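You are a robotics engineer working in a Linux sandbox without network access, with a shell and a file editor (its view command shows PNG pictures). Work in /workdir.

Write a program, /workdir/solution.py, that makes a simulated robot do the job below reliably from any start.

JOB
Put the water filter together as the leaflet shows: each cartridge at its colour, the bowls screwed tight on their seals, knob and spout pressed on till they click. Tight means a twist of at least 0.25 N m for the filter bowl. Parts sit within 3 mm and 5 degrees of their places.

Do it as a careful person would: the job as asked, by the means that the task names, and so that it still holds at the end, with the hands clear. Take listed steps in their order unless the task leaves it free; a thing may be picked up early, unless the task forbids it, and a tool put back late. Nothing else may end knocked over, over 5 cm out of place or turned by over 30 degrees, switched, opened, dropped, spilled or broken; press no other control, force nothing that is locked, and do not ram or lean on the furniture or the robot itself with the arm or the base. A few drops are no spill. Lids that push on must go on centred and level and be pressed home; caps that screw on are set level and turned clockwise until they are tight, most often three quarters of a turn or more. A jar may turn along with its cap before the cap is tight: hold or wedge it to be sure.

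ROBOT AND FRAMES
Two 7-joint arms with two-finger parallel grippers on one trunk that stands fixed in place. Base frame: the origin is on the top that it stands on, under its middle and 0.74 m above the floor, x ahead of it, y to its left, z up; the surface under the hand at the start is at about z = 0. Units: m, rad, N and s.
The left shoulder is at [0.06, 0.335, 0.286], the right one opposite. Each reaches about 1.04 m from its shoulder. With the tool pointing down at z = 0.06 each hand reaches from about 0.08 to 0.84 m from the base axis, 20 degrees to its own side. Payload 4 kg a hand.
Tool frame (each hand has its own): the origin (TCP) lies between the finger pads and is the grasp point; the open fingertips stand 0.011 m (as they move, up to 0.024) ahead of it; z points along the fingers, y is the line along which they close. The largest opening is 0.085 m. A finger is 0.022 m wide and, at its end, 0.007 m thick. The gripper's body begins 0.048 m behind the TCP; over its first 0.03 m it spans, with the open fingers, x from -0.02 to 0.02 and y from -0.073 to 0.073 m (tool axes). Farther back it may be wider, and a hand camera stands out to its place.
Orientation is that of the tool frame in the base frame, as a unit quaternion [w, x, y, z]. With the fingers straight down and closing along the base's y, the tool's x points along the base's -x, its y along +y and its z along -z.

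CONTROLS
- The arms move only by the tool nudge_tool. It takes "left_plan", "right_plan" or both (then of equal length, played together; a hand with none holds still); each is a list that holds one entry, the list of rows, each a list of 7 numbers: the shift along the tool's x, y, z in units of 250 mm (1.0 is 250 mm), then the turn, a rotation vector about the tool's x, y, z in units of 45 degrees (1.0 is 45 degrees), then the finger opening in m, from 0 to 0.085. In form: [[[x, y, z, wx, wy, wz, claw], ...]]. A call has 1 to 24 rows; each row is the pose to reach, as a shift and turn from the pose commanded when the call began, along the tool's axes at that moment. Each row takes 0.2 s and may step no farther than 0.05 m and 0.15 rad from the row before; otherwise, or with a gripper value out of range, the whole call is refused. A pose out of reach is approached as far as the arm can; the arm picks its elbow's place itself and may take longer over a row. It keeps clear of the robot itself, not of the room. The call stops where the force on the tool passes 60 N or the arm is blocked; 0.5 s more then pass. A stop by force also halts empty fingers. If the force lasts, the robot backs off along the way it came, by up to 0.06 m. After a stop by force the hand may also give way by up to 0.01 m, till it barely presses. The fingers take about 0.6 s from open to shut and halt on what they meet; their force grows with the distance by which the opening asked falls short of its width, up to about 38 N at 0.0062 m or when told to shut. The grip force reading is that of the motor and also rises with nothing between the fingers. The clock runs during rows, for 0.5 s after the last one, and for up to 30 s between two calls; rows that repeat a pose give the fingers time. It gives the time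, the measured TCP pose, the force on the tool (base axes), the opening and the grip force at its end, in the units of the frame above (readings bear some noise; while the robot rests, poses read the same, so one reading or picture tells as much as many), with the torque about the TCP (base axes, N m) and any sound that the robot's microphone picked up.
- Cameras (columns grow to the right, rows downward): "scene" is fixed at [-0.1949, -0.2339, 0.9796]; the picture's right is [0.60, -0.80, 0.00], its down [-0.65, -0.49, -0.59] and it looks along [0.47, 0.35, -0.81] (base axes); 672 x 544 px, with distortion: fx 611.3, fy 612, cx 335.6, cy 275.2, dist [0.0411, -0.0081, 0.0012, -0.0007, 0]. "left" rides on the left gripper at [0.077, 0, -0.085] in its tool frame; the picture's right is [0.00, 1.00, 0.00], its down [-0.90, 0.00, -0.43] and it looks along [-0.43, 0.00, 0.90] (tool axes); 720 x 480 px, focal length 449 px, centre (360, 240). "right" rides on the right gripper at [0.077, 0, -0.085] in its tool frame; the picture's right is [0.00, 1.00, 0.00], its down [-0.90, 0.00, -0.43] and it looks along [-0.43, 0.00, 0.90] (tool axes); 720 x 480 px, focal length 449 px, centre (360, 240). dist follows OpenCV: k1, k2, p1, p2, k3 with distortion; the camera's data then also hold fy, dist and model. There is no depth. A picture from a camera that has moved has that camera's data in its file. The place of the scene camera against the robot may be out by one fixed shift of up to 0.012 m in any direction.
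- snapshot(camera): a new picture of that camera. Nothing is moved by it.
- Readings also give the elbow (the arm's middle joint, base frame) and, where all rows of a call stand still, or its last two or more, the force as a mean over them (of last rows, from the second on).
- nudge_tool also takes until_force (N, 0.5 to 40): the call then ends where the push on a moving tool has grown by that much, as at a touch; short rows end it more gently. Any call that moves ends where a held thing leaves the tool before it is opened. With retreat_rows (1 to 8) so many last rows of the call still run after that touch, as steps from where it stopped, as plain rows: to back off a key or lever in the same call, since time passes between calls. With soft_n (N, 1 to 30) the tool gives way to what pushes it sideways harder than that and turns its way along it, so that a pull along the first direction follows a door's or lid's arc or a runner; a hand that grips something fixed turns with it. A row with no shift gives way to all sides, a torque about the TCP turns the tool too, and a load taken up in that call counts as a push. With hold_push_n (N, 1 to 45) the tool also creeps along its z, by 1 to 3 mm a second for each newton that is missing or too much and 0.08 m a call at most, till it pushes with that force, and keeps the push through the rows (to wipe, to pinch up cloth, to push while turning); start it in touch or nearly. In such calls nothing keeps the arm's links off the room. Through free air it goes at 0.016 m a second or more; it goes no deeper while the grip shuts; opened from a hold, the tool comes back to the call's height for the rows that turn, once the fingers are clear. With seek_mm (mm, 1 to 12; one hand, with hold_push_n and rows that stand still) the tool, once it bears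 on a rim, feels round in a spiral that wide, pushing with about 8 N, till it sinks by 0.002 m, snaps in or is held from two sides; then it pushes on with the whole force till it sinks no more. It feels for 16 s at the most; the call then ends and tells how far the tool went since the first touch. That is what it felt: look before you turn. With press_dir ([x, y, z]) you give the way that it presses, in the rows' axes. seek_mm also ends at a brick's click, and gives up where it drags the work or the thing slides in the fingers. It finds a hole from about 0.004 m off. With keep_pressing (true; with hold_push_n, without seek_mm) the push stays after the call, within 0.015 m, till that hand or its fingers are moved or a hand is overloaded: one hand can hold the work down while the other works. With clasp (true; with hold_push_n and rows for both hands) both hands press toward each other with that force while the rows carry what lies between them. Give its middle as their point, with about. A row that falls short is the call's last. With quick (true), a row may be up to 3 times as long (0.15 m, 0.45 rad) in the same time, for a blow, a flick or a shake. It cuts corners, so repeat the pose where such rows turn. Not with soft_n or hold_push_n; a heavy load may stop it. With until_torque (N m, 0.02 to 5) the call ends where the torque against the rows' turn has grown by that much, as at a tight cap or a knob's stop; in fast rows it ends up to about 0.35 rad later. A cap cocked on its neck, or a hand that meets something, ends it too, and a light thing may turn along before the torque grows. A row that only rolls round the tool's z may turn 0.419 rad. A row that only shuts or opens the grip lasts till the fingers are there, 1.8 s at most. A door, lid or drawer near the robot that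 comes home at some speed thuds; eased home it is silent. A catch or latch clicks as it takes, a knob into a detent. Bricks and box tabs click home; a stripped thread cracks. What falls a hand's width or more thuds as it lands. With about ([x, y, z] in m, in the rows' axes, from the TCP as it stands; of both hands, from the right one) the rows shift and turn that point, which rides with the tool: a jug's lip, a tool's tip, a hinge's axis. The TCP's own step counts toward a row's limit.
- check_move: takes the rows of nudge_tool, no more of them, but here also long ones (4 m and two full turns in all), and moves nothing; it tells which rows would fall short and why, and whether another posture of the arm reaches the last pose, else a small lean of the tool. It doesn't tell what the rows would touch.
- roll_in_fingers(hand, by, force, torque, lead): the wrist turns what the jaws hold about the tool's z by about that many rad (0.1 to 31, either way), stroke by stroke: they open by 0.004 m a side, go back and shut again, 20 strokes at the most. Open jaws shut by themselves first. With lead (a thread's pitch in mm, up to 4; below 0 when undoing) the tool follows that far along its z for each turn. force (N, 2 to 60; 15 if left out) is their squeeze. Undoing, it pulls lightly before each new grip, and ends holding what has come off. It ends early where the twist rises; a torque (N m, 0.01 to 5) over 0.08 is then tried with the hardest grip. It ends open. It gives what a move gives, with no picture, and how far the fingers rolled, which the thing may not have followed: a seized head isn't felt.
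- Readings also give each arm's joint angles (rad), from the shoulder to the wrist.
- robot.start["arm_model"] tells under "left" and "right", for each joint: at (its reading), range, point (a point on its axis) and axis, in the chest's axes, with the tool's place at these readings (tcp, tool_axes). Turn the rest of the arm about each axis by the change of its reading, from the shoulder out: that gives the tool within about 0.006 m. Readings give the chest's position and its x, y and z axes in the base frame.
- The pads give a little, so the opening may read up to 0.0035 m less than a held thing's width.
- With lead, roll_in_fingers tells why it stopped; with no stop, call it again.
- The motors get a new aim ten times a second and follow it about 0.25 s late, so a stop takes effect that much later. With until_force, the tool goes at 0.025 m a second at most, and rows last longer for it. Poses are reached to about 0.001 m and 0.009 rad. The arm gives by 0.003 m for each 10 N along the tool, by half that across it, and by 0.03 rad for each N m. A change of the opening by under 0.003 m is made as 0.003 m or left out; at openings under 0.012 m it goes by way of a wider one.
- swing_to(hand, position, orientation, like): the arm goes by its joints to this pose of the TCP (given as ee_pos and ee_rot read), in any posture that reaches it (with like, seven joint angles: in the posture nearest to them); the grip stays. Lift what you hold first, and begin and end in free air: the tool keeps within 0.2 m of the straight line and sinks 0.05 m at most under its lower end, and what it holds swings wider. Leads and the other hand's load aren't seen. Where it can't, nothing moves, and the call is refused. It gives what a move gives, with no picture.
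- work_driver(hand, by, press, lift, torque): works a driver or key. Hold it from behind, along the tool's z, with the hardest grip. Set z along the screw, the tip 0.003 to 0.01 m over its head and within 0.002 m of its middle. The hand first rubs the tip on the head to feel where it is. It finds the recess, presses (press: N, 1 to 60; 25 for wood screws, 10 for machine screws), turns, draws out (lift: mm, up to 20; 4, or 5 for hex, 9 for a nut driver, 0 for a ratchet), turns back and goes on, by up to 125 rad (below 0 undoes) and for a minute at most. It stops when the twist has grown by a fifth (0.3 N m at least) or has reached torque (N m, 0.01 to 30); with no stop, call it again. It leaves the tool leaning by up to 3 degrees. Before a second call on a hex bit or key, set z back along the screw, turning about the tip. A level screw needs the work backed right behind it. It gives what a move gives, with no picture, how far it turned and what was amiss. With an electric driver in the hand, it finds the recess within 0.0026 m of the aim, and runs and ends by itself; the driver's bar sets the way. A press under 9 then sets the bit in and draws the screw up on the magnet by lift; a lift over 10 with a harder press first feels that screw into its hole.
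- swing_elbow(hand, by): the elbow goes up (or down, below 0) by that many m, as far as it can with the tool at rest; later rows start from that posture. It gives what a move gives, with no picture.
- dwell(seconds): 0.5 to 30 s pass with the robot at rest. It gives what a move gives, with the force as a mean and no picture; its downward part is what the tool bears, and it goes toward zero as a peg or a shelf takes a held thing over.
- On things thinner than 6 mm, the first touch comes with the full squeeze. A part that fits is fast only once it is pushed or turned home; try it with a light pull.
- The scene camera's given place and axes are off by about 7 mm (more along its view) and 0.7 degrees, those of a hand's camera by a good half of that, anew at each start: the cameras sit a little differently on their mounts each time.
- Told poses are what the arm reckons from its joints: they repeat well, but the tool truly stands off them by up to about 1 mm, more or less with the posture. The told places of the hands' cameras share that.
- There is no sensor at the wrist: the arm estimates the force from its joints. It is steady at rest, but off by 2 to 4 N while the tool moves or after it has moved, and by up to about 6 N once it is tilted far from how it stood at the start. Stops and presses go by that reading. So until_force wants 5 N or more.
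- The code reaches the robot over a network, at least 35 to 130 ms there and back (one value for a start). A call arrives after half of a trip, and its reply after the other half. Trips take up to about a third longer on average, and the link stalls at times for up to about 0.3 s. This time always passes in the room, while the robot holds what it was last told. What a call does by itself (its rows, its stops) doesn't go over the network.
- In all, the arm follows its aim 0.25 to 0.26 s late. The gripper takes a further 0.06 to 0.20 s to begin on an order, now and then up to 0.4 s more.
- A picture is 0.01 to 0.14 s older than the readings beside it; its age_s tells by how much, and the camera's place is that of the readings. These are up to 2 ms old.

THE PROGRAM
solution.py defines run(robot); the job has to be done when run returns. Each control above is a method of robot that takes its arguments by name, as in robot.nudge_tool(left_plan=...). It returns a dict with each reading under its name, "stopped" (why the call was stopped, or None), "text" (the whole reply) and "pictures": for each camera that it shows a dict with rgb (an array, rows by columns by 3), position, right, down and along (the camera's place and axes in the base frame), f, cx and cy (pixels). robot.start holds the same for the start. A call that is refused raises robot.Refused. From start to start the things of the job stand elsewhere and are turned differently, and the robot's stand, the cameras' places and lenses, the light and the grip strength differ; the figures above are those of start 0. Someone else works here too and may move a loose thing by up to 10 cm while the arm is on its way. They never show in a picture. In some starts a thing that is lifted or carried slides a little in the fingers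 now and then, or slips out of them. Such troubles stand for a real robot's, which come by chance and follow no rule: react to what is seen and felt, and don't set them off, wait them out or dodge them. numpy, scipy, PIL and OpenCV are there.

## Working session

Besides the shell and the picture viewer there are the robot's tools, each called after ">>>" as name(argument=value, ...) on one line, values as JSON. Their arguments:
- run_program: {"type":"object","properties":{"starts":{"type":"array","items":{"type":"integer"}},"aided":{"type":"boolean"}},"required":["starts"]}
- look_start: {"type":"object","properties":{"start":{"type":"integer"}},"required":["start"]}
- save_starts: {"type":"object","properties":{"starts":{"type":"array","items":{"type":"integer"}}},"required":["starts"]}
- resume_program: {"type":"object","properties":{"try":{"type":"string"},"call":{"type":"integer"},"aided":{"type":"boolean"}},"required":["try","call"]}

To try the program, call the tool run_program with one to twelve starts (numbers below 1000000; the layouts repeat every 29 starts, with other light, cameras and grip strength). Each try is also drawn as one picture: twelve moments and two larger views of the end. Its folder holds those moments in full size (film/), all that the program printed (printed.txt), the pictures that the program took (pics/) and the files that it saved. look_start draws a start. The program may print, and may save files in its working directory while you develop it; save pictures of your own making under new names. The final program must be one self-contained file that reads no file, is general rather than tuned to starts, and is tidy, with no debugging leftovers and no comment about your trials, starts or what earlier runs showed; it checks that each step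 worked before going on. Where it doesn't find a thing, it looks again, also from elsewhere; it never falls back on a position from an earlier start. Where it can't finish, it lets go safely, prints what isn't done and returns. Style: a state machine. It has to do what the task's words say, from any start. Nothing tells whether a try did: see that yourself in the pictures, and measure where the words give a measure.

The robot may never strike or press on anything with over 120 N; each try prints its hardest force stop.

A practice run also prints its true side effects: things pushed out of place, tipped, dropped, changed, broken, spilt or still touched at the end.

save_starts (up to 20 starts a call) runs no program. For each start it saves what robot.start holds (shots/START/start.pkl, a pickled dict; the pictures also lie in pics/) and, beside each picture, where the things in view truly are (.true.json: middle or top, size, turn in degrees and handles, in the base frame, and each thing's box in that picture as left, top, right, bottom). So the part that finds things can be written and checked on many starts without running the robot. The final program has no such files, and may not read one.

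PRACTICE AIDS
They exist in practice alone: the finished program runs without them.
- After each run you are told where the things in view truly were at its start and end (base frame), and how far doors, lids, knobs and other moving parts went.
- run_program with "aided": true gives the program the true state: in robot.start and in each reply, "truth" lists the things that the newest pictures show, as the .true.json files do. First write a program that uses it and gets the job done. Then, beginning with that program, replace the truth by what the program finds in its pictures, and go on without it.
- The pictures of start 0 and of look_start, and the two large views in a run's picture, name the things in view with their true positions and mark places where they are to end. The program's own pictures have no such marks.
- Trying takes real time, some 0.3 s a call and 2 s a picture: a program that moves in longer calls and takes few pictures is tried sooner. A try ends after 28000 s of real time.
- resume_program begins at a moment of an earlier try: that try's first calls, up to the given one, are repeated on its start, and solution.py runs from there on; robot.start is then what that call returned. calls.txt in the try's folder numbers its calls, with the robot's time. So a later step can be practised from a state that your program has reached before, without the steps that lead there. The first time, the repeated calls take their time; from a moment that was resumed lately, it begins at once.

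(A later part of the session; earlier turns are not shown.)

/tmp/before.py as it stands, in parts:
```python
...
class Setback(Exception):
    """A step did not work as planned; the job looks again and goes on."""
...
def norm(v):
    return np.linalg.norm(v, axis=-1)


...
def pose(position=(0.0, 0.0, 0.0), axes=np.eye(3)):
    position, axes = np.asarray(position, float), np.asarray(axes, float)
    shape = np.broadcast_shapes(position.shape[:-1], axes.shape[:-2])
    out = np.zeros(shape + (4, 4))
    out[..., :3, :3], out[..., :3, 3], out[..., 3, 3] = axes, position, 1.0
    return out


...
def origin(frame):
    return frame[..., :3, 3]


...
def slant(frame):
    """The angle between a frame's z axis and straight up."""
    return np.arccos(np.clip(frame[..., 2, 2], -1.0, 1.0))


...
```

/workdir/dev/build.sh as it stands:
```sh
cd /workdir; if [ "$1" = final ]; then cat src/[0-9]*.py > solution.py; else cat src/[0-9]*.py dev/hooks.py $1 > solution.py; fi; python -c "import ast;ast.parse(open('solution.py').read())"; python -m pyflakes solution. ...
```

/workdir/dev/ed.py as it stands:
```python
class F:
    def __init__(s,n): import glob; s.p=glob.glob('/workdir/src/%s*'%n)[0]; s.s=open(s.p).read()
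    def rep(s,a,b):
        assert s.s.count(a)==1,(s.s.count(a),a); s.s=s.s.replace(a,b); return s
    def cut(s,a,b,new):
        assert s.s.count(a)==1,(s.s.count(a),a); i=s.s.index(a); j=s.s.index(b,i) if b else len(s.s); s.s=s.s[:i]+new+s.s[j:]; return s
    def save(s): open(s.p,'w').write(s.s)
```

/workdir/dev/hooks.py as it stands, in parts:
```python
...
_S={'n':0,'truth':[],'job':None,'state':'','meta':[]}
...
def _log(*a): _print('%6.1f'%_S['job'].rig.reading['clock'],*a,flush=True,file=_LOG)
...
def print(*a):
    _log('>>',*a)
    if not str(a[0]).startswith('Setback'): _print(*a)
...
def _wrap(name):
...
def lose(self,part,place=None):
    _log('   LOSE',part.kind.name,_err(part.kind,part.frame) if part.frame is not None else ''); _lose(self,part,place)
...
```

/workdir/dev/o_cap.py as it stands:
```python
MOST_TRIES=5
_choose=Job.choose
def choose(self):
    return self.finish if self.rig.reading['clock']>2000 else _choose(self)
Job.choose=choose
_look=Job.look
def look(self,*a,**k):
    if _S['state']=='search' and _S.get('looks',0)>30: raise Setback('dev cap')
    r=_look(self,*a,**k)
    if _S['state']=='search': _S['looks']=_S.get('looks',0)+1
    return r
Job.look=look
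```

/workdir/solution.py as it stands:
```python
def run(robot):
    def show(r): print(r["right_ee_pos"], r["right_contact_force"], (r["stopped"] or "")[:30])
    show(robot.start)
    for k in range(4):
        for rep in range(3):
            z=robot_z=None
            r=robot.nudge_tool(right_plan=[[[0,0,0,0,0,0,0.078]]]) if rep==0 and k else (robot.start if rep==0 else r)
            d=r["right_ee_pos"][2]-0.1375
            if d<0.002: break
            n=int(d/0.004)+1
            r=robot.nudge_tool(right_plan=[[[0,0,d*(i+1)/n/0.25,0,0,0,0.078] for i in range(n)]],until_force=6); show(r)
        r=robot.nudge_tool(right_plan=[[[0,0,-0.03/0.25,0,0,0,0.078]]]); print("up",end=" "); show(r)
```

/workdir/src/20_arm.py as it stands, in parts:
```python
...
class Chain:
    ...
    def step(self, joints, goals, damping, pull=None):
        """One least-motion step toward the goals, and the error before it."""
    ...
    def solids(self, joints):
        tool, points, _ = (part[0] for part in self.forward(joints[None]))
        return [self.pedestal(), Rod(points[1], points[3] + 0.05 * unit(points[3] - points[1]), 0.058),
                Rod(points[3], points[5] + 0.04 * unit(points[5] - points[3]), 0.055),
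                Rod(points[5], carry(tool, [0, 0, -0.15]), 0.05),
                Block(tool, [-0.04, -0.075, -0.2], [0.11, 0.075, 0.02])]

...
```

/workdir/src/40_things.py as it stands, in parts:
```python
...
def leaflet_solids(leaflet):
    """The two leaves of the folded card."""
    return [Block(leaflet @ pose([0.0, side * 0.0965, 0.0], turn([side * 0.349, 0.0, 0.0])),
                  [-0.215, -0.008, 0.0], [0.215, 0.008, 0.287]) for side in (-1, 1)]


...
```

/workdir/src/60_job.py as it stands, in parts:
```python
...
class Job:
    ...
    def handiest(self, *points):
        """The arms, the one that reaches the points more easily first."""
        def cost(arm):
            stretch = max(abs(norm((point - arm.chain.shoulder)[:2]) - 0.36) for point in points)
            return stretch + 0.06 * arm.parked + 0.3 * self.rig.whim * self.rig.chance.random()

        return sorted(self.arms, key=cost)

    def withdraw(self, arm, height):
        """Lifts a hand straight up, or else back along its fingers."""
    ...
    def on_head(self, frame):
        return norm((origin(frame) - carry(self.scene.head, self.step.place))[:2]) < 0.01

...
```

```bash
cd /workdir/dev; python - <<'E'
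from ed import F
F('60').rep('''        if not there:
            self.scene.lose(step.part)
            raise Setback("the bowl is not on its neck")
''','''        if not there:
            self.withdraw(arm, 0.2)
            return self.look_for_bowl
''').rep('''    def unscrew(self):
''','''    def look_for_bowl(self):
        """The fingers have missed the bowl; pictures tell whether it stands on its neck at all."""
        part, views = self.step.part, []
        for tilt in (0.3, 0.55):
            views.append(self.look(self.handiest(part.middle), part.middle, 0.26, tilt, views))
        merit, frame = appraise(views, BOWL, part.frame, leaflet_solids(self.scene.leaflet))
        if merit < LIKELY or not self.on_head(frame):
            self.scene.lose(part)
            raise Setback("the bowl is not on its neck")
        raise Setback("the fingers have missed the bowl")

    def unscrew(self):
''').save()
E
cat > o_miss.py <<'E'
# forces a miss at the first screw of bowls 1 and 3; at bowl 2 pretends that it was set though it is still on the table
_feel2=Arm.feel
def _f2(self,goal,*a,**k):
    j=_S['job']
    if _S['state']=='screw' and j.step.name not in _S.setdefault('missed',[]) and len(_S['missed'])<3:
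        _S['missed'].append(j.step.name)
        if len(_S['missed'])!=2: _log('FORCED MISS'); return 0.02
    return _feel2(self,goal,*a,**k)
Arm.feel=_f2
_ex=Job.examine
def examine(self):
    bowls=[s for s in self.steps if s.kind is BOWL]
    if self.step is bowls[1] and not _S.get('faked'):
        _S['faked']=1; _log('FAKE SEATED'); p=self.step.part
        self.scene.hints.append((1.0,BOWL,p.middle)); self.ghost=p.frame
        p.frame,p.seated=self.scene.head@pose(self.step.place)@HANDLING[BOWL].seat,True
        s0=self.scene.solids
        self.scene.solids=lambda without=None: s0(without)+(BOWL.solids(self.ghost) if _S['state'] in('screw','look_for_bowl') and self.step is bowls[1] and len(_S.get('missed',[]))<=2 and not _S.get('gone') else [])
        return self.check
    if self.step is bowls[1]: _S['gone']=1
    return _ex(self)
Job.examine=examine
_wrap('look_for_bowl')
_ap=appraise
def appraise(views,kind,frame,solids,*a,**k):
    r=_ap(views,kind,frame,solids,*a,**k)
    if _S['state']=='look_for_bowl': _log('   APPRAISE %.2f moved %.1f tilt %.1f'%(r[0],1000*norm(origin(r[1])-origin(frame)),np.degrees(slant(r[1]))))
    return r
E
cd ..; sh dev/build.sh "dev/o_cap.py dev/o_miss.py"; tail -3 solution.py
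```

```text
    r=_ap(views,kind,frame,solids,*a,**k)
    if _S['state']=='look_for_bowl': _log('   APPRAISE %.2f moved %.1f tilt %.1f'%(r[0],1000*norm(origin(r[1])-origin(frame)),np.degrees(slant(r[1]))))
    return r
```

>>> run_program(starts=[545,553,554,555,556,557])

```text
start 545: the program ran to its end; ended at 1267 s after 657 calls; force stops 0; side effects: none; picture: runs/079_start545/film.png
truly, at the start (base frame, m): rubber seal middle [0.145, 0.199, 0.023], turned -74.0 degrees; white cartridge middle [0.275, 0.333, 0.052], turned -109.0 degrees; rubber seal middle [0.167, 0.123, 0.023], turned -74.0 degrees; green cartridge middle [0.206, 0.374, 0.052], turned -95.0 degrees; rubber seal middle [0.19, 0.046, 0.023], turned -74.0 degrees; black cartridge middle [0.295, 0.243, 0.052], turned -132.0 degrees; filter bowl middle [0.208, -0.308, 0.028], turned -85.0 degrees; filter bowl middle [0.515, -0.187, 0.028], turned 124.0 degrees; filter bowl middle [0.45, -0.328, 0.028], turned 161.0 degrees; spout middle [0.219, -0.054, 0.086], turned 16.0 degrees; tap knob middle [0.245, -0.158, 0.013], turned 142.0 degrees; leaflet middle [0.583, 0.112, 0.133], turned -97.0 degrees
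truly, at the end (base frame, m): rubber seal middle [0.344, 0.003, 0.037], turned -94.0 degrees; white cartridge middle [0.344, 0.178, 0.086], turned -61.0 degrees; rubber seal middle [0.345, 0.178, 0.037], turned -77.0 degrees; green cartridge middle [0.345, 0.09, 0.086], turned -135.0 degrees; rubber seal middle [0.344, 0.091, 0.037], turned -89.0 degrees; black cartridge middle [0.345, 0.003, 0.086], turned -155.0 degrees; filter bowl middle [0.345, 0.09, 0.093], turned -164.0 degrees; filter bowl middle [0.345, 0.178, 0.093], turned 67.0 degrees; filter bowl middle [0.345, 0.002, 0.093], turned -158.0 degrees; spout middle [0.335, -0.085, 0.111], turned -90.0 degrees; tap knob middle [0.318, -0.085, 0.055], turned 153.0 degrees
The water filter is put together.
setbacks 3

start 553: the program ran to its end; ended at 1279 s after 631 calls; force stops 0; side effects: none; picture: runs/079_start553/film.png
truly, at the start (base frame, m): rubber seal middle [0.237, 0.281, 0.023], turned -99.0 degrees; white cartridge middle [0.369, 0.466, 0.052], turned -106.0 degrees; rubber seal middle [0.224, 0.202, 0.023], turned -99.0 degrees; green cartridge middle [0.448, 0.367, 0.052], turned -94.0 degrees; rubber seal middle [0.212, 0.123, 0.023], turned -99.0 degrees; black cartridge middle [0.282, 0.43, 0.052], turned -21.0 degrees; filter bowl middle [0.271, -0.188, 0.028], turned -38.0 degrees; filter bowl middle [0.538, -0.117, 0.028], turned 99.0 degrees; filter bowl middle [0.438, -0.242, 0.028], turned -36.0 degrees; spout middle [0.196, 0.02, 0.086], turned -9.0 degrees; tap knob middle [0.205, -0.09, 0.013], turned -5.0 degrees; leaflet middle [0.647, 0.191, 0.133], turned -83.0 degrees; parts board middle [0.219, 0.171, 0.016], turned -99.0 degrees
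truly, at the end (base frame, m): rubber seal middle [0.395, 0.19, 0.037], turned -95.0 degrees; green cartridge middle [0.395, 0.19, 0.086], turned -129.0 degrees; rubber seal middle [0.394, 0.103, 0.037], turned -103.0 degrees; black cartridge middle [0.394, 0.102, 0.086], turned 58.0 degrees; filter bowl middle [0.395, 0.19, 0.093], turned 99.0 degrees; filter bowl middle [0.395, 0.102, 0.093], turned 160.0 degrees; spout middle [0.385, 0.015, 0.111], turned -90.0 degrees; tap knob middle [0.368, 0.015, 0.055], turned 16.0 degrees
The water filter is put together.
setbacks 4

start 554: the program ran to its end; ended at 1248 s after 615 calls; force stops 0; side effects: none; picture: runs/079_start554/film.png
truly, at the start (base frame, m): rubber seal middle [0.292, 0.281, 0.023], turned -94.0 degrees; white cartridge middle [0.496, 0.354, 0.052], turned 177.0 degrees; rubber seal middle [0.286, 0.201, 0.023], turned -94.0 degrees; green cartridge middle [0.418, 0.454, 0.052], turned -77.0 degrees; rubber seal middle [0.28, 0.121, 0.023], turned -94.0 degrees; black cartridge middle [0.269, 0.413, 0.052], turned -76.0 degrees; filter bowl middle [0.153, 0.013, 0.028], turned 107.0 degrees; filter bowl middle [0.339, -0.085, 0.054], turned -117.0 degrees; filter bowl middle [0.253, -0.19, 0.028], turned -80.0 degrees; spout middle [0.272, 0.017, 0.086], turned -4.0 degrees; tap knob middle [0.191, 0.088, 0.013], turned 166.0 degrees; parts board middle [0.284, 0.169, 0.016], turned -94.0 degrees; leaflet middle [0.654, 0.24, 0.133], turned -87.0 degrees
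truly, at the end (base frame, m): rubber seal middle [0.395, 0.277, 0.037], turned 120.0 degrees; white cartridge middle [0.395, 0.278, 0.086], turned 159.0 degrees; rubber seal middle [0.395, 0.19, 0.037], turned -114.0 degrees; green cartridge middle [0.395, 0.19, 0.086], turned -117.0 degrees; rubber seal middle [0.396, 0.102, 0.037], turned -135.0 degrees; black cartridge middle [0.394, 0.102, 0.086], turned -4.0 degrees; filter bowl middle [0.395, 0.278, 0.093], turned 18.0 degrees; filter bowl middle [0.395, 0.19, 0.093], turned -89.0 degrees; filter bowl middle [0.395, 0.102, 0.093], turned 129.0 degrees; spout middle [0.385, 0.015, 0.111], turned -90.0 degrees; tap knob middle [0.368, 0.015, 0.055], turned 150.0 degrees
The water filter is put together.
setbacks 3

start 555: the program ran to its end; ended at 1282 s after 631 calls; force stops 0; side effects: none; picture: runs/079_start555/film.png
truly, at the start (base frame, m): rubber seal middle [0.255, 0.221, 0.023], turned -87.0 degrees; white cartridge middle [0.52, 0.372, 0.052], turned 16.0 degrees; rubber seal middle [0.26, 0.141, 0.023], turned -87.0 degrees; green cartridge middle [0.303, 0.307, 0.052], turned 174.0 degrees; rubber seal middle [0.264, 0.061, 0.023], turned -87.0 degrees; black cartridge middle [0.26, 0.366, 0.052], turned 123.0 degrees; filter bowl middle [0.12, -0.209, 0.028], turned 136.0 degrees; filter bowl middle [0.407, -0.248, 0.028], turned -108.0 degrees; filter bowl middle [0.461, -0.369, 0.028], turned 42.0 degrees; spout middle [0.27, -0.043, 0.086], turned 3.0 degrees; tap knob middle [0.307, -0.206, 0.013], turned 106.0 degrees; leaflet middle [0.603, 0.069, 0.133], turned -97.0 degrees; parts board middle [0.262, 0.109, 0.016], turned -87.0 degrees
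truly, at the end (base frame, m): rubber seal middle [0.394, 0.002, 0.037], turned -103.0 degrees; white cartridge middle [0.394, 0.178, 0.086], turned -19.0 degrees; rubber seal middle [0.395, 0.178, 0.037], turned -119.0 degrees; green cartridge middle [0.395, 0.09, 0.086], turned -126.0 degrees; rubber seal middle [0.395, 0.09, 0.037], turned -137.0 degrees; black cartridge middle [0.395, 0.001, 0.086], turned -168.0 degrees; filter bowl middle [0.395, 0.09, 0.093], turned 158.0 degrees; filter bowl middle [0.395, 0.178, 0.093], turned 144.0 degrees; filter bowl middle [0.395, 0.002, 0.093], turned -156.0 degrees; spout middle [0.385, -0.085, 0.111], turned -91.0 degrees; tap knob middle [0.368, -0.085, 0.055], turned 111.0 degrees
The water filter is put together.
setbacks 3

start 556: the program ran to its end; ended at 702 s after 392 calls; force stops 0; side effects: none; picture: runs/079_start556/film.png
truly, at the start (base frame, m): rubber seal middle [0.271, 0.286, 0.023], turned -95.0 degrees; white cartridge middle [0.505, 0.273, 0.052], turned 111.0 degrees; rubber seal middle [0.264, 0.207, 0.023], turned -95.0 degrees; green cartridge middle [0.37, 0.518, 0.052], turned -95.0 degrees; rubber seal middle [0.257, 0.127, 0.023], turned -95.0 degrees; black cartridge middle [0.352, 0.343, 0.052], turned -20.0 degrees; filter bowl middle [0.167, -0.168, 0.028], turned 8.0 degrees; filter bowl middle [0.485, -0.14, 0.028], turned -33.0 degrees; filter bowl middle [0.341, -0.212, 0.028], turned -72.0 degrees; spout middle [0.248, 0.023, 0.086], turned -5.0 degrees; tap knob middle [0.282, -0.074, 0.013], turned -175.0 degrees; leaflet middle [0.665, 0.073, 0.133], turned -88.0 degrees; parts board middle [0.261, 0.175, 0.016], turned -95.0 degrees
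truly, at the end (base frame, m): rubber seal middle [0.394, 0.052, 0.037], turned -115.0 degrees; white cartridge middle [0.557, 0.272, 0.05], turned 115.0 degrees; rubber seal middle [0.395, 0.228, 0.037], turned -131.0 degrees; green cartridge middle [0.37, 0.518, 0.052], turned -95.0 degrees; rubber seal middle [0.394, 0.14, 0.037], turned -91.0 degrees; black cartridge middle [0.352, 0.343, 0.052], turned -20.0 degrees; filter bowl middle [0.167, -0.168, 0.028], turned 8.0 degrees; filter bowl middle [0.485, -0.14, 0.028], turned -33.0 degrees; filter bowl middle [0.341, -0.212, 0.028], turned -72.0 degrees; spout middle [0.249, 0.023, 0.086], turned -5.0 degrees; tap knob middle [0.282, -0.074, 0.013], turned -175.0 degrees
Not done: white cartridge at the white neck, green cartridge at the green neck, black cartridge at the black neck, bowl at the white neck, bowl at the green neck, bowl at the black neck, knob, spout, finding the white cartridge, finding the black cartridge, finding the bowl, finding the bowl, finding the bowl.
setbacks 1

start 557: the program ran to its end; ended at 1241 s after 650 calls; force stops 0; side effects: none; picture: runs/079_start557/film.png
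truly, at the start (base frame, m): rubber seal middle [0.19, 0.288, 0.023], turned -85.0 degrees; white cartridge middle [0.323, 0.459, 0.052], turned 26.0 degrees; rubber seal middle [0.197, 0.208, 0.023], turned -85.0 degrees; green cartridge middle [0.392, 0.543, 0.052], turned -153.0 degrees; rubber seal middle [0.205, 0.128, 0.023], turned -85.0 degrees; black cartridge middle [0.241, 0.378, 0.052], turned 33.0 degrees; filter bowl middle [0.07, -0.171, 0.028], turned 171.0 degrees; filter bowl middle [0.437, -0.146, 0.028], turned 107.0 degrees; filter bowl middle [0.497, -0.262, 0.028], turned -174.0 degrees; spout middle [0.215, 0.024, 0.086], turned 5.0 degrees; tap knob middle [0.099, 0.01, 0.013], turned 119.0 degrees; leaflet middle [0.568, 0.174, 0.133], turned -78.0 degrees
truly, at the end (base frame, m): rubber seal middle [0.344, 0.052, 0.037], turned -108.0 degrees; white cartridge middle [0.344, 0.228, 0.086], turned -19.0 degrees; rubber seal middle [0.345, 0.229, 0.037], turned -86.0 degrees; green cartridge middle [0.344, 0.14, 0.086], turned 145.0 degrees; rubber seal middle [0.344, 0.139, 0.037], turned -79.0 degrees; black cartridge middle [0.345, 0.051, 0.086], turned 71.0 degrees; filter bowl middle [0.345, 0.14, 0.093], turned -179.0 degrees; filter bowl middle [0.345, 0.228, 0.093], turned 14.0 degrees; filter bowl middle [0.345, 0.052, 0.093], turned -111.0 degrees; spout middle [0.335, -0.034, 0.111], turned -92.0 degrees; tap knob middle [0.318, -0.035, 0.055], turned 132.0 degrees
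The water filter is put together.
setbacks 5
```

```bash
cd /workdir; grep -h "APPRAISE\|FORCED\|FAKE" runs/079_*/log.txt; grep -h ">>" runs/079_*/log.txt; grep -h TOUCH runs/079_*/log.txt | awk '{print $3,$4,$6}' | sort -k1,2 -k3,3n | awk '{k=$1" "$2; a[k]=a[k]" "$3} END{for(k in a) print k":"a[k]}'; echo; grep -n "white cartridge" -A60 runs/079_start556/log.txt | head -90
```

```text
 577.4 FORCED MISS
 593.7    APPRAISE 0.73 moved 1.8 tilt 0.0
 702.0 FAKE SEATED
 719.1    APPRAISE 0.27 moved 5.9 tilt 0.0
1006.2 FORCED MISS
1012.6    APPRAISE 0.73 moved 0.3 tilt 0.0
 626.2 FORCED MISS
 633.2    APPRAISE 0.73 moved 0.3 tilt 0.0
 739.4 FAKE SEATED
 757.1    APPRAISE 0.27 moved 6.6 tilt 0.0
1024.7 FORCED MISS
1041.8    APPRAISE 0.63 moved 1.9 tilt 0.0
 641.1 FORCED MISS
 646.9    APPRAISE 0.62 moved 0.7 tilt 0.0
 753.0 FAKE SEATED
 770.5    APPRAISE 0.27 moved 5.6 tilt 0.0
1004.6 FORCED MISS
1014.3    APPRAISE 0.63 moved 0.3 tilt 0.0
 671.1 FORCED MISS
 678.0    APPRAISE 0.65 moved 0.9 tilt 0.0
 785.8 FAKE SEATED
 800.8    APPRAISE 0.29 moved 5.1 tilt 0.0
1027.6 FORCED MISS
1036.3    APPRAISE 0.66 moved 0.8 tilt 0.0
 617.3 FORCED MISS
 636.2    APPRAISE 0.68 moved 0.8 tilt 0.0
 743.7 FAKE SEATED
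 762.1    APPRAISE 0.29 moved 4.0 tilt 0.0
1003.3 FORCED MISS
1020.7    APPRAISE 0.70 moved 2.1 tilt 0.0
 593.7 >> Setback in look_for_bowl: the fingers have missed the bowl.
 719.1 >> Setback in look_for_bowl: the bowl is not on its neck.
1012.6 >> Setback in look_for_bowl: the fingers have missed the bowl.
1267.2 >> The water filter is put together.
 633.2 >> Setback in look_for_bowl: the fingers have missed the bowl.
 757.1 >> Setback in look_for_bowl: the bowl is not on its neck.
 964.7 >> Setback in pick: the fingers met something on their way to the bowl.
1041.8 >> Setback in look_for_bowl: the fingers have missed the bowl.
1278.7 >> The water filter is put together.
 646.9 >> Setback in look_for_bowl: the fingers have missed the bowl.
 770.5 >> Setback in look_for_bowl: the bowl is not on its neck.
1014.3 >> Setback in look_for_bowl: the fingers have missed the bowl.
1247.6 >> The water filter is put together.
 678.0 >> Setback in look_for_bowl: the fingers have missed the bowl.
 800.8 >> Setback in look_for_bowl: the bowl is not on its neck.
1036.3 >> Setback in look_for_bowl: the fingers have missed the bowl.
1281.8 >> The water filter is put together.
 485.2 >> Setback in bring: the part slipped out of the left hand.
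 702.0 >> Not done: white cartridge at the white neck, green cartridge at the green neck, black cartridge at the black neck, bowl at the white neck, bowl at the green neck, bowl at the black neck, knob, spout, finding the white cartridge, finding the black cartridge, finding the bowl, finding the bowl, finding the bowl.
 548.8 >> Setback in pick: the bowl is not where it was.
 636.2 >> Setback in look_for_bowl: the fingers have missed the bowl.
 762.1 >> Setback in look_for_bowl: the bowl is not on its neck.
 954.9 >> Setback in pick: the part slipped out of the right hand.
1020.7 >> Setback in look_for_bowl: the fingers have missed the bowl.
1240.6 >> The water filter is put together.
screw bowl: -1.4 -1.2 -0.9 -0.7 -0.6 -0.6 -0.5 -0.5 -0.3 -0.3 -0.3 -0.2 -0.1 -0.1 -0.1 -0.1 0.0 0.0 0.0 0.0 0.0 0.1 0.1 0.2 0.4 0.4 0.5 0.6 0.9 1.0 1.0 1.1 1.1 1.2 1.3 1.4 1.4 1.4 1.6 1.9 2.1 2.1 4.0
pick seal: -0.6 -0.2 -0.1 -0.1 0.4 0.5 0.7 1.2 1.3 1.3 1.3 1.8 2.0 2.2 2.2 2.3 2.5 2.7
pick bowl: -1.4 -0.6 -0.2 -0.2 -0.0 0.0
lower spout: -1.1 -0.9 -0.5 0.1 0.3 0.3 0.6 0.7 0.7 0.9 1.0 1.1 1.1 1.9 3.0
snap_on knob: -1.4 -1.3 -1.1 -1.1 -0.8 -0.2 0.0 0.0 0.0 0.1 0.3 0.4 0.5 2.1 2.5
lower knob: -1.2 -0.9 -0.9 -0.5 -0.2 0.4 0.8 0.9 1.4 1.6 2.5 5.4
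lower cartridge: -1.8 -0.7 -0.6 -0.6 -0.6 -0.4 -0.4 -0.2 -0.0 -0.0 0.0 0.0 0.0 0.0 0.0 0.0 0.0 0.1 0.1 0.1 0.1 0.2 0.2 0.3 0.4 0.4 0.4 0.6 0.7 0.7 0.8 0.9 1.0 1.3 1.4 1.4 1.7 1.8 2.1 2.3 2.8 2.8 3.3
lower seal: -2.1 -1.7 -1.4 -0.8 -0.8 -0.5 -0.5 -0.4 -0.4 -0.3 -0.3 -0.3 -0.3 -0.3 -0.2 -0.2 -0.2 -0.2 -0.2 -0.2 -0.1 -0.1 0.0 0.0 0.0 0.0 0.0 0.0 0.3 0.4 0.4 0.4 0.5 0.6 0.7 0.8 0.9 0.9 1.1 1.2 1.3 1.5 1.9 2.1 2.2 2.7 3.0 3.0 4.2 4.2
lower bowl: -1.3 -0.7 -0.4 -0.2 -0.0 0.0 0.0 0.0 0.0 0.0 0.0 0.0 0.0 0.0 0.0 0.0 0.0 0.0 0.0 0.0 0.0 0.0 0.0 0.0 0.0 0.1 0.2 0.3 0.3 0.3 0.3 0.4 0.6 0.8 0.9 1.1 1.1 1.1 1.2 1.2 1.4 1.5 2.5 2.5 3.0

143: 462.6 examine [white cartridge at the white neck] #39
144- 469.6    measure 2 0.91 
145- 469.6    at [505.0, 273.0, 52.0] tilt 0
146- 469.6 plan  #41
147- 469.6    left hold [0.0, 0.0, 90.0] tilt -0 on head cpu 0.6
148- 469.6 pick  #41
149- 476.0    offset [-0.2, 0.1, 0.0] at [504.0, 274.0, 52.0] tilt 0
150- 482.0    feel short 0.5 z 90.2
151- 484.4    width 0.0344 0.0
152- 484.4 bring  #42
153- 485.2 >> Setback in bring: the part slipped out of the left hand.
154: 485.2    LOSE white cartridge at [504.0, 274.0, 52.0] tilt 0
155- 485.2 recover  #42
156- 487.6 search  #42
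157- 530.7    swing 
158- 533.8    swing 
159- 574.5    swing 
160- 577.3    swing 
161- 580.1    swing 
162- 586.2    swing 
163- 589.7    swing 
164- 596.6    swing 
165- 598.7    swing 
166- 610.0    swing 
167- 613.4    swing 
168- 635.8    swing 
169- 643.9    swing 
170- 647.1    swing 
171- 656.5    swing 
172- 659.8    swing 
173- 663.1    swing 
174- 667.2    swing 
175- 674.6    swing 
176- 677.8    swing 
177- 680.8    swing 
178- 684.0    swing 
179- 686.6    swing 
180- 689.8    swing 
181- 694.0    lost []
182: 694.0 examine [white cartridge at the white neck] #72
183: 697.0    LOSE white cartridge at [300.0, -563.0, 18.0] tilt 90
184- 697.0 search  #73
185- 699.4    LOSE black cartridge at [349.0, 344.0, 52.0] tilt 0
186- 699.4    LOSE bowl at [167.0, -170.0, 28.0] tilt 90
187- 699.4    LOSE bowl at [339.0, -215.0, 28.0] tilt 90
188- 699.4    LOSE bowl at [485.0, -143.0, 28.0] tilt 90
189: 699.4    lost ['white cartridge', 'black cartridge', 'bowl', 'bowl', 'bowl']
190- 699.4 finish  #74
191: 702.0 >> Not done: white cartridge at the white neck, green cartridge at the green neck, black cartridge at the black neck, bowl at the white neck, bowl at the green neck, bowl at the black neck, knob, spout, finding the white cartridge, finding the black cartridge, finding the bowl, finding the bowl, finding the bowl.
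```

View /workdir/runs/079_start556/film.png

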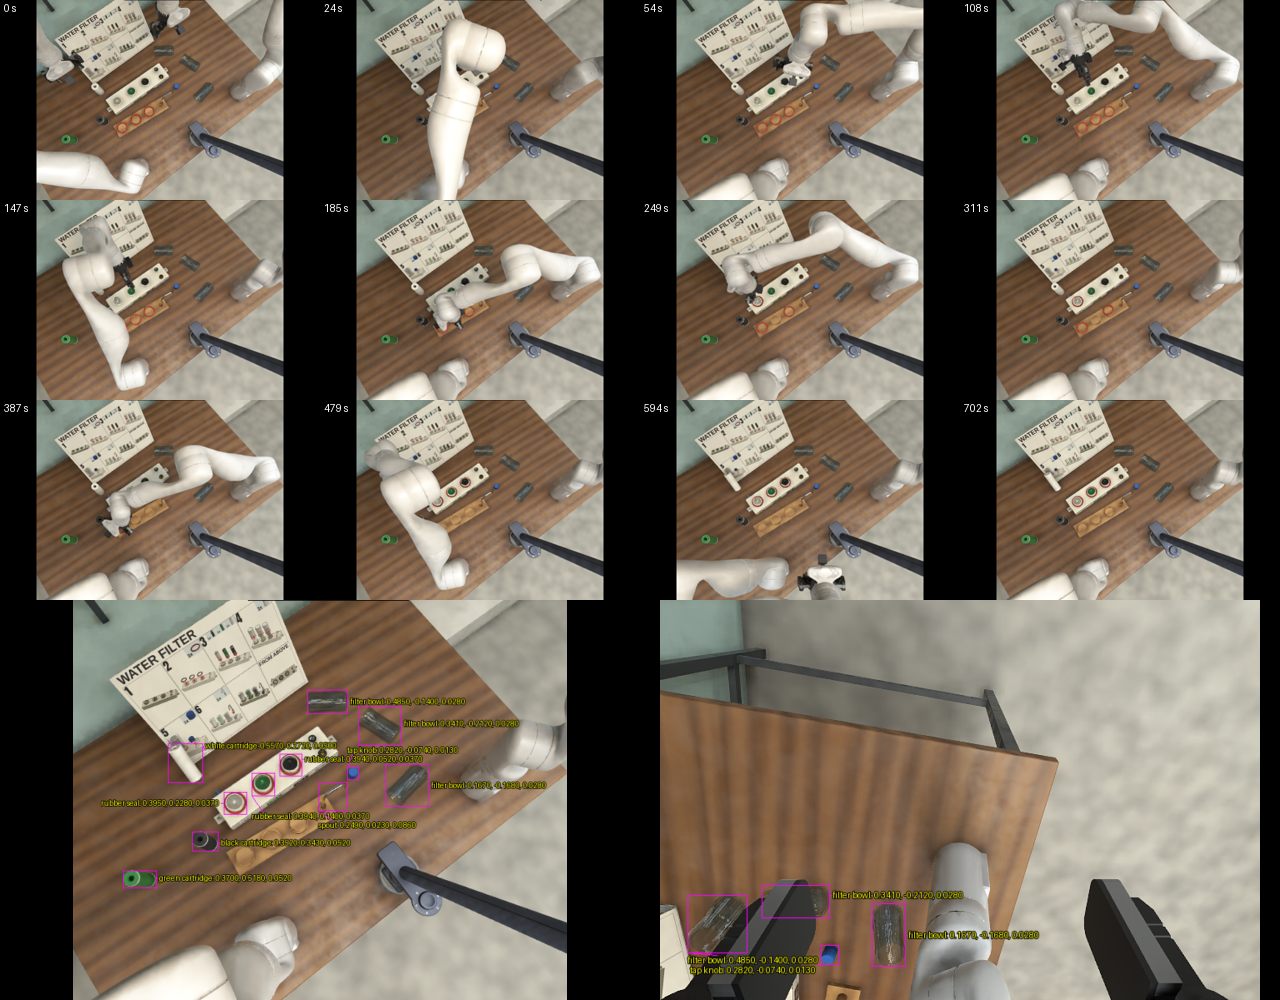

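```bash
cd /workdir; python - <<'E'
import glob,re,collections
G=collections.defaultdict(list)
for f in sorted(glob.glob('runs/079_*/log.txt')):
    cur=[]
    for l in open(f):
        w=l.split()
        if 'TOUCH' in l: cur.append((w[2]+' '+w[3],float(w[-1])))
        elif 'feel short' in l:
            if cur: G[cur[0][0]].append([c[1] for c in cur]+['s'+w[3]])
            cur=[]
for k,v in G.items(): print(k,len(v)); print('   ',' | '.join(' '.join(map(str,x)) for x in v))
E
grep -n "fingers met" -B14 -A22 runs/079_start553/log.txt; cd dev; python lastpics.py 2>&1 | head; cat lastpics.py; ls ../runs/079_start556/pics | sed -n 80,100p
```

```text
lower seal 18
    21.9 0.2 0.2 s12.5 | 26.0 0.6 0.0 s8.9 | 22.8 0.1 0.2 s11.9 | 23.4 0.1 0.3 s11.1 | 24.1 0.1 0.1 s11.3 | 25.0 0.1 0.1 s10.1 | 24.6 s9.9 | 19.2 0.1 0.2 s15.5 | 19.4 0.3 0.2 s15.4 | 24.6 0.1 0.1 s10.6 | 23.7 0.3 0.0 s10.7 | 22.8 0.1 0.2 s11.3 | 22.0 0.1 0.1 s12.5 | 23.6 0.0 0.1 s9.9 | 21.7 0.6 0.1 s13.0 | 20.9 s13.2 | 22.4 0.0 0.6 s11.9 | 19.0 0.2 0.1 s15.4
pick seal 11
    49.4 0.6 0.3 s3.2 | 50.7 s2.3 | 50.0 s3.0 | 50.3 s2.7 | 50.6 0.5 0.2 s3.5 | 51.0 s2.7 | 51.5 0.4 s2.3 | 51.0 s1.7 | 49.8 0.4 0.7 s3.7 | 50.5 s2.6 | 50.5 s2.2
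lower cartridge 15
    35.8 0.1 0.1 s12.4 | 35.3 0.0 0.4 s12.4 | 36.6 0.4 0.0 s11.8 | 35.9 0.0 0.2 s12.7 | 35.7 0.7 0.1 s12.7 | 36.3 0.5 0.5 s12.1 | 35.2 0.1 0.0 s12.6 | 34.9 0.4 0.2 s12.6 | 36.1 s12.2 | 35.4 0.1 0.4 s13.2 | 35.0 0.4 0.1 s11.9 | 35.9 0.2 0.3 s12.3 | 34.9 0.1 0.0 s12.9 | 34.8 0.1 0.0 s12.7 | 35.6 0.1 0.1 s12.4
lower bowl 16
    44.5 0.1 0.0 s11.1 | 35.4 0.2 0.1 s11.9 | 43.7 0.0 0.0 s11.9 | 46.0 s10.1 | 44.8 0.1 s10.6 | 43.5 0.1 0.0 s12.4 | 43.7 0.0 0.0 s11.5 | 42.0 0.0 0.1 s11.7 | 42.1 0.0 0.1 s11.6 | 44.1 0.0 0.0 s11.4 | 44.7 0.0 0.0 s11.4 | 41.9 0.0 0.0 s13.3 | 44.7 0.0 0.0 s11.1 | 44.1 0.0 0.0 s11.5 | 42.7 0.1 0.1 s12.9 | 43.3 0.0 0.0 s12.0
screw bowl 15
    15.2 0.1 0.0 s8.2 | 15.9 0.1 0.2 s7.5 | 16.4 s7.4 | 16.2 0.2 0.2 s8.0 | 16.9 0.1 0.4 s7.0 | 16.2 0.2 0.0 s8.0 | 16.0 0.1 0.2 s8.2 | 15.9 0.1 0.0 s8.2 | 15.8 0.1 0.2 s8.3 | 15.9 0.2 0.1 s7.8 | 16.7 0.3 0.2 s7.6 | 16.9 0.1 0.1 s7.1 | 15.9 0.1 0.2 s8.0 | 16.1 0.0 0.0 s7.9 | 15.4 0.1 0.3 s7.9
lower knob 5
    19.3 0.2 0.2 s12.2 | 19.7 0.2 0.1 s12.6 | 20.9 s12.1 | 19.1 0.6 0.1 s12.8 | 13.9 7.3 s11.9
snap_on knob 5
    15.0 0.1 0.1 s9.1 | 14.4 0.4 0.1 s9.6 | 14.6 0.3 0.0 s9.1 | 14.9 1.2 0.8 s8.9 | 14.4 0.0 0.2 s9.6
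lower spout 5
    28.7 0.2 0.1 s12.8 | 31.2 0.1 0.9 s10.1 | 30.1 0.2 0.1 s11.6 | 29.1 0.1 0.3 s12.4 | 28.0 0.1 0.9 s13.3
pick bowl 2
    44.6 1.4 0.8 s4.7 | 48.0 0.4 0.5 s2.4
258- 940.4    TOUCH screw bowl grew -0.1 abs 2.8 went 0.1
259- 941.5    TOUCH screw bowl grew 0.1 abs 2.6 went 0.4
260- 941.5    feel short 7.0 z 170.6
261- 942.5 examine [bowl at the black neck] #68
262- 948.6    measure 2 0.86 
263- 948.6    at [438.0, -243.0, 28.0] tilt 90
264- 948.6 plan  #70
265- 948.6    right hold [0.0, 0.0, 89.0] tilt -15 on head cpu 0.4
266- 948.6 pick  #70
267- 958.0    offset [1.8, 1.2, -0.0] at [440.0, -242.0, 28.0] tilt 90
268- 962.4    TOUCH pick bowl grew -0.6 abs 4.1 went 44.6
269- 963.6    TOUCH pick bowl grew -0.2 abs 3.2 went 1.4
270- 964.7    TOUCH pick bowl grew -0.2 abs 4.2 went 0.8
271- 964.7    feel short 4.7 z 30.1
272: 964.7 >> Setback in pick: the fingers met something on their way to the bowl.
273- 964.7 recover  #71
274- 967.7 examine [bowl at the black neck] #71
275- 976.5    measure 2 0.84 
276- 976.5    at [438.0, -243.0, 28.0] tilt 90
277- 976.5 plan  #73
278- 976.5    right hold [0.0, 0.0, 89.0] tilt -15 on head cpu 0.3
279- 976.5 pick  #73
280- 985.8    offset [1.2, 1.1, 0.0] at [439.0, -242.0, 28.0] tilt 90
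281- 990.4    TOUCH pick bowl grew -1.4 abs 1.7 went 48.0
282- 991.4    TOUCH pick bowl grew 0.0 abs 2.0 went 0.4
283- 992.6    TOUCH pick bowl grew -0.0 abs 2.9 went 0.5
284- 992.6    feel short 2.4 z 29.7
285- 996.0    width 0.0563 39.1
286- 996.0 bring  #74
287- 999.3    swing 
288-1002.3    swing 
289-1003.3 lower  #74
290-1003.3    hand ['r'] expected at [395.0, 100.0, 216.0] tilt 0 fitted at [395.0, 98.0, 216.0] tilt 1
291-1015.0    TOUCH lower bowl grew -0.7 abs 2.1 went 43.7
292-1016.1    TOUCH lower bowl grew 0.0 abs 2.5 went 0.0
293-1017.2    TOUCH lower bowl grew 0.0 abs 2.3 went 0.0
294-1017.2    feel short 11.5 z 141.3
Traceback (most recent call last):
  File "/workdir/dev/lastpics.py", line 9, in <module>
    m=np.vstack([np.hstack(ims[i:i+n]) for i in range(0,len(ims),n)])
ValueError: need at least one array to concatenate
import sys,glob,cv2,numpy as np
ims=[]
for a in sys.argv[1:]:
    d,ii=a.split(':'); fs=sorted(glob.glob('/workdir/runs/%s/pics/*.png'%d))
    for i in ii.split(','):
        im=cv2.imread(fs[int(i)]); im=cv2.resize(im,(720,480)); cv2.putText(im,d[-3:]+' '+i+' '+fs[int(i)].split('/')[-1],(3,20),0,.7,(0,255,255),2); ims.append(im)
n=3 if len(ims)>4 else 2
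while len(ims)%n: ims.append(0*ims[0])
m=np.vstack([np.hstack(ims[i:i+n]) for i in range(0,len(ims),n)])
if n==3: m=cv2.resize(m,None,fx=.7,fy=.7,interpolation=cv2.INTER_AREA)
cv2.imwrite('/workdir/view/m.png',m)
254_right.png
263_right.json
263_right.png
280_left.json
280_left.png
283_left.json
283_left.png
286_left.json
286_left.png
289_left.json
289_left.png
304_left.json
304_left.png
307_left.json
307_left.png
310_left.json
310_left.png
313_left.json
313_left.png
317_left.json
317_left.png
```

```bash
cd /workdir; sed -n 1,167p src/45_finding.py; sed -n 185,243p src/45_finding.py;  sed -n 272,299p src/45_finding.py
```

```text
# ---------------------------------------------------------------- finding things

FLAT_PLAY = [0.01, 0.01, 0.0005, 0.0, 0.0, 0.05]


def pooled(views, layer, outlines, frames, gap, solids=()):
    """The contrast of outlines over all views, and how many whole outlines' worth of them is in sight."""
    match, shown = np.sum([contrast(view, view.clear(solids), layer, outlines, frames, gap) for view in views], axis=0)
    return match / np.maximum(shown, 1e-6), shown


def find_head(views):
    """The head is a white body with a green neck; its other circles tell which way round it lies."""
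    found = []
    for view in views:
        green = (view.layers["green"] * view.clear() > 0.5).astype(np.uint8)
        _, _, stats, centres = cv2.connectedComponentsWithStats(green)
        spots = view.at_height(centres[1:][stats[1:, cv2.CC_STAT_AREA] > 100], 0.042) * [1, 1, 0]
        if not len(spots):
            continue
        necks = pose(spots[:, None, None], spin(np.arange(90)[:, None] * np.pi / 45))
        frames = (necks @ pose(-np.array(NECKS))).reshape(-1, 4, 4)
        match, shown = contrast(view, view.clear(), "grey", HEAD_BODY, frames, 0.014)
        for frame in frames[np.argsort(-match)[:8]][np.sort(-match)[:8] < -0.5]:
            frame, share = fit([view], HEAD_STAGES, frame, FLAT_PLAY)
            found.append((share * contrast(view, view.clear(), "grey", HEAD_BODY, frame[None], 0.014)[0][0], frame))
    merit, head = max(found, key=lambda item: item[0], default=(0.0, None))
    return head if merit > 0.5 else None


def neck_colours(views, head):
    """The neck that shows each cartridge's colour, or None where the pictures don't tell."""
    green, light = np.zeros((2, len(NECKS)))
    ring = 0.009 * axis(spin(np.arange(8) * np.pi / 4), 0) + 0.042 * UP
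    for view in views:
        pixels = view.project(carry(head, np.array(NECKS)[:, None] + ring))
        if sample(view.clear(), pixels).min() > 0.99:
            green += sample(view.layers["green"], pixels).mean(axis=1)
            light += sample(view.light, pixels).mean(axis=1)
    if green.max() < 0.3:
        return None
    black, white = sorted(set(range(len(NECKS))) - {green.argmax()}, key=lambda i: light[i])
    return {"white": NECKS[white], "green": NECKS[green.argmax()], "black": NECKS[black]}


def find_leaflet(views, head):
    """The leaflet stands behind the head and faces it."""
    x, y, yaw = np.meshgrid(np.arange(-0.16, 0.25, 0.015), np.arange(0.14, 0.36, 0.012), np.arange(-0.5, 0.51, 0.06))
    frames = head @ pose(np.column_stack([x.ravel(), y.ravel(), 0 * x.ravel()]), spin(yaw.ravel()))
    match, shown = pooled(views, "grey", LEAFLET_EDGES, frames, 0.012, head_solids(head)[:1])
    best = np.argmax(match * shown / (shown + 0.3))
    stages = [(LEAFLET_EDGES, "grey", reach) for reach in (0.02, 0.01)]
    return fit(views, stages, frames[best], FLAT_PLAY)[0] if match[best] > 0.5 and shown[best] > 0.3 else None


def fit_board(views, board, solids=(), reach=0.004):
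    stages = [(BOARD_EDGES, None, close) for close in (0.016, 0.008, 0.004, 0.002, 0.0015) if close <= reach]
    return fit(views, stages, board, [reach, reach / 2, 0.0, 0.0, 0.0, 5 * reach], solids)


def hangs(view, board, height):
    """Whether a view shows the board lifted by that much at its holder, and not flat."""
    lifted = board @ pose(BOARD_END, lean(-height / norm(HOLDER - BOARD_END))) @ pose(-BOARD_END)
    return fit_board([view], lifted)[1] > max(fit_board([view], board)[1] + 0.15, 0.55)


def find_board(views, seals):
    """The board lies under the row of seals, and its edges tell at which end the holder is."""
    found = []
    for first, second in itertools.permutations([origin(seal) * [1, 1, 0] for seal in seals], 2):
        for a, b in itertools.combinations(BOSSES, 2):
            if abs(norm(second - first) - norm(b - a)) < 0.006:
                board = pose(first, spin(heading(second - first))) @ pose(-a)
                held = sum(min(norm(origin(inverse(board) @ seal)[:2] - boss[:2]) for boss in BOSSES) < 0.006
                           for seal in seals)
                board, share = fit_board(views, board, reach=0.008)
                found.append((held + share, board))
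    return max(found, key=lambda item: item[0], default=(0.0, None))[1]


def guesses(view, kind, floors, solids):
    """Rough poses in which a part would explain what the view shows, the likeliest first."""
    clear = view.clear(solids)
    scale = view.focal / view.camera[2, 3]
    mask = (view.layers[kind.layer] > 0.5).astype(np.uint8)
    wide = cv2.distanceTransform(mask, cv2.DIST_L2, 3) > 0.05 * scale
    mask[(cv2.distanceTransform(1 - wide.astype(np.uint8), cv2.DIST_L2, 3) < 0.055 * scale) | (clear == 0)] = 0
    nearness = cv2.distanceTransform(1 - mask, cv2.DIST_L2, 3) / scale
    step = max(round(kind.gap * scale), 2)
    seeds = step * np.argwhere(nearness[::step, ::step] < (kind.radius if kind is SEAL else 0.002))[:, ::-1]
    covered = np.where(clear > 0, ramp(nearness, 0.004, 0.0), 0.6).astype(np.float32)
    frames = []
    for rest in (raised(rest, floor) for floor in floors for rest in kind.rests):
        shifts = view.at_height(seeds, carry(rest, kind.middle)[2]) * [1, 1, 0]
        cover = sample(covered, view.project(carry(rest, kind.core) + shifts[:, None])).mean(axis=1)
        frames.append(shifted(rest, shifts[cover > 0.55]))
    frames = np.concatenate(frames)
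    frames = frames[::len(frames) // 12000 + 1]
    if len(frames):
        match, shown = contrast(view, clear, kind.layer, kind.rough, frames, 1.25 * kind.gap)
        merit = match / np.maximum(shown, 0.7)
        while merit.max() > 0.3:
            best = frames[merit.argmax()]
            near = norm(carry(frames, kind.middle) - carry(best, kind.middle)) < max(kind.radius, 0.025)
            merit[near & (np.abs(slant(frames) - slant(best)) < 1.0)] = 0.0
            yield best


def tumbled(views, solids, bearers):
    """Rough poses of a spout that leans on the bearers: random tries creep toward its streak in all the views."""
    line, chance, reach = SPOUT.outline[0].middles - SPOUT.middle, np.random.default_rng(0), 0.03
    streaks = [(view.layers["streak"] * view.clear(solids) > 0.5).astype(np.uint8) for view in views]
    maps = [ramp(cv2.distanceTransform(1 - streak, cv2.DIST_L2, 3), reach * view.focal / view.camera[2, 3], 0.0)
            for view, streak in zip(views, streaks)]

    def misses(points):
        return reach * (1 - np.array([sample(near, view.project(points)) for view, near in zip(views, maps)]))

    def merit(frames, width):
        points = carry(frames, line)
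        unborne = ramp(np.abs(clearance(points, 0.004, bearers)), 0.003, 0.003 + 3 * width)
        return np.exp(-misses(points) / width).mean(axis=(0, -1)) - 0.2 * unborne - ramp(slant(frames), 2.0, 2.5)

    pixels = 3 * np.argwhere(streaks[0][::3, ::3])[:, ::-1]
    seeds = np.concatenate([views[0].at_height(pixels, height) for height in np.arange(0.004, 0.16, 0.004)])
    seeds = seeds[misses(seeds).max(axis=0) < 0.001]
    if not len(seeds):
        return []
    frames = pose(chance.choice(seeds, 60000), turn(2 * chance.normal(size=(60000, 3))))
    frames = frames @ pose(-chance.choice(line, len(frames)))
    for width in np.geomspace(0.014, 0.002, 12):
        frames = frames[np.argsort(-merit(frames, width))[:round(3e6 * width ** 2)]]
        steps = 0.6 * width * np.linspace(0.0, 1.0, 40)[:, None] * chance.normal(size=(len(frames), 40, 6))
        tries = frames[:, None] @ pose(steps[..., :3], turn(steps[..., 3:] * [20, 20, 40]))
        frames = tries[np.arange(len(tries)), merit(tries, width).argmax(axis=1)]
    return list(frames @ pose(-SPOUT.middle))


def fit_about(views, stages, frame, pivot, play, solids=()):
    """Fits a part whose play is given along and about the axes of another frame, the pivot."""
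    to_part = inverse(pivot) @ frame

    def placed(outline):
        def seen(eyes):
            points, outward, stretch = outline(carry(inverse(to_part), eyes))
            return carry(to_part, points), outward @ to_part[:3, :3].T, stretch @ to_part[:3, :3].T
        return seen

    stages = [([placed(outline) for outline in outlines], layer, reach) for outlines, layer, reach in stages]
    pivot, share = fit(views, stages, pivot, play, solids)
    return pivot @ to_part, share


def refit(views, kind, frame, reach, solids=(), resting=False):
    """Fits a part near a pose. One that is resting can only shift and turn on what bears it."""
    play = [reach, reach, 0.0, 0.0, 0.0, 0.2] if resting else [reach] * 3 + [20 * reach] * 3
    return fit_about(views, kind.stages(reach), frame, pose(carry(frame, kind.middle)), play, solids)


def offset_from(view, kind, frame, solids):
    """How far sideways of a frame a close view shows the resting part; None if it isn't thereabouts."""
    middle, play = carry(frame, kind.middle), [0.004, 0.004, 0.001, 0.0, 0.0, 0.2]
    seen, share = fit_about([view], kind.stages(0.004), frame, pose(middle), play, solids)
    near = share > 0.3 and norm((origin(seen) - origin(frame))[:2]) < 0.005
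    return (carry(seen, kind.middle) - middle) * [1, 1, 0] if near else None


    for (slide, up), swing in itertools.product([(0, UP), *itertools.product((1, 2, 3), ups)], range(-2, 3)):
        pivot = shifted(tool, -0.008 * slide * up) @ pose(axes=lean(0.12 * swing))
        tries.append((pivot, 0.007, 0.05 + 0.03 * (slide + abs(swing))))
    best, merit = frame, 0.35
    for pivot, reach, doubt in tries:
        held, share = fit_about(views, kind.stages(reach), pivot @ inverse(tool) @ frame, pivot, play)
        if share - doubt > merit:
            best, merit = held, share - doubt
    return best


def in_sight(view, kind, frame, solids):
    return contrast(view, view.clear(solids), kind.layer, kind.outline, frame[None], kind.gap)[1][0]


def likeness(views, kind, frame, solids):
    """How much of a part's outline at that pose has its colour inside and not outside, from 0 to 1."""
    match, shown = np.hstack([contrast(view, view.clear(solids), kind.layer, kind.outline, frame[None], kind.gap)
                              for view in views])
    return float(match.sum() / max(shown.sum(), 1e-6) * min(shown.max() / 0.75, 1.0))


def right_shade(views, kind, frame, solids):
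    """One if a white or black cartridge looks as it should, nil if not, and between if no view tells.

    Light and shade make their sides much alike, but only the black one is darker than its own collars.
    """
    if kind not in (CARTRIDGES["white"], CARTRIDGES["black"]):
        return 1.0
    around = axis(spin(np.arange(16) * np.pi / 8), 0)
    heights = np.array([0.025, 0.04, 0.052, 0.064, 0.079, 0.002, 0.005, 0.008, 0.096, 0.099, 0.102])
    points, sides, collars = carry(frame, heights[:, None, None] * UP + kind.radius * around), [], []
    for view in views:
        pixels = view.project(points)
        facing = np.sum(around @ frame[:3, :3].T * unit(origin(view.camera) - points), axis=-1) > 0.25
        light, shown = sample(view.light, pixels), facing & (sample(view.clear(solids), pixels) > 0.99)
        if shown[:5].sum() > 3 and shown[5:].any():
            sides.append(np.median(light[:5][shown[:5]]))
            collars.append(max(np.median(ring[seen]) for ring, seen in zip(light[5:], shown[5:]) if seen.any()))
    if not sides:
        return 0.65
    ringed = np.mean(collars) - np.mean(sides) > 0.55
    return float(ringed if kind is CARTRIDGES["black"] else not ringed and np.mean(sides) > -0.5)


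def turned_over(kind, frame):
    return frame @ pose(kind.length * UP, np.diag([1.0, -1.0, -1.0]))


def hollowness(views, frame):
    """Above nil if the end of a knob at that frame shows a dark hole, below if it is plain, nil if it is hidden."""
    around, votes = KNOB.radius * axis(spin(np.arange(16) * np.pi / 8), 0), []
    for view in views:
        inner, outer = (view.project(carry(frame, share * around)) for share in (0.12, 0.75))
        if sample(view.clear(), outer).min() > 0.99 and axis(frame) @ unit(origin(frame) - origin(view.camera)) > 0.25:
            votes.append(np.median(sample(view.light, outer)) - np.median(sample(view.light, inner)) - 0.2)
    return float(np.clip(np.mean(votes), -0.2, 0.2)) if votes else 0.0


            found += [appraise(views, kind, end, solids) for end in ends]
            tried += [start, found[-1][1]]
    return sorted(found, key=lambda item: -item[0])


def or_leaning(views, kind, merit, frame, solids):
    """An appraisal of a part that rests flat, unless the views fit much better with one that leans on something."""
    if sum(in_sight(view, kind, frame, solids) > 0.3 for view in views) < 2:
        return merit, frame
    leaning = appraise(views, kind, frame, solids, resting=False)
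    askew = kind is SPOUT and slant(frame) > 0.3 and carry(frame, kind.middle)[2] > 0.01
    return leaning if leaning[0] > merit + 0.12 * (not askew) else (merit, frame)


def rough_poses(views, kind, solids, floor=0.0):
    floors = (floor, SHOULDER, DECK) if kind is SEAL else (floor,)
    return [guess for view in views for guess in itertools.islice(guesses(view, kind, floors, solids), 8)]


def measure(views, kind, frame, solids):
    """The merit and the pose of a part near a frame, and whether the views leave no doubt which way round it is."""
    near = [guess for guess in rough_poses(views, kind, solids)
            if norm(carry(guess, kind.middle) - carry(frame, kind.middle)) < 0.02 + kind.length / 4]
    found = candidates(views, kind, [frame] + near, solids)
    merit, frame = found[0]
    rivals = [rival for rival, other in found if axis(other) @ axis(frame) < 0.8]
    sure = kind not in (BOWL, KNOB) or all(rival < merit - 0.04 for rival in rivals)
    return (*or_leaning(views, kind, merit, frame, solids), sure)
```

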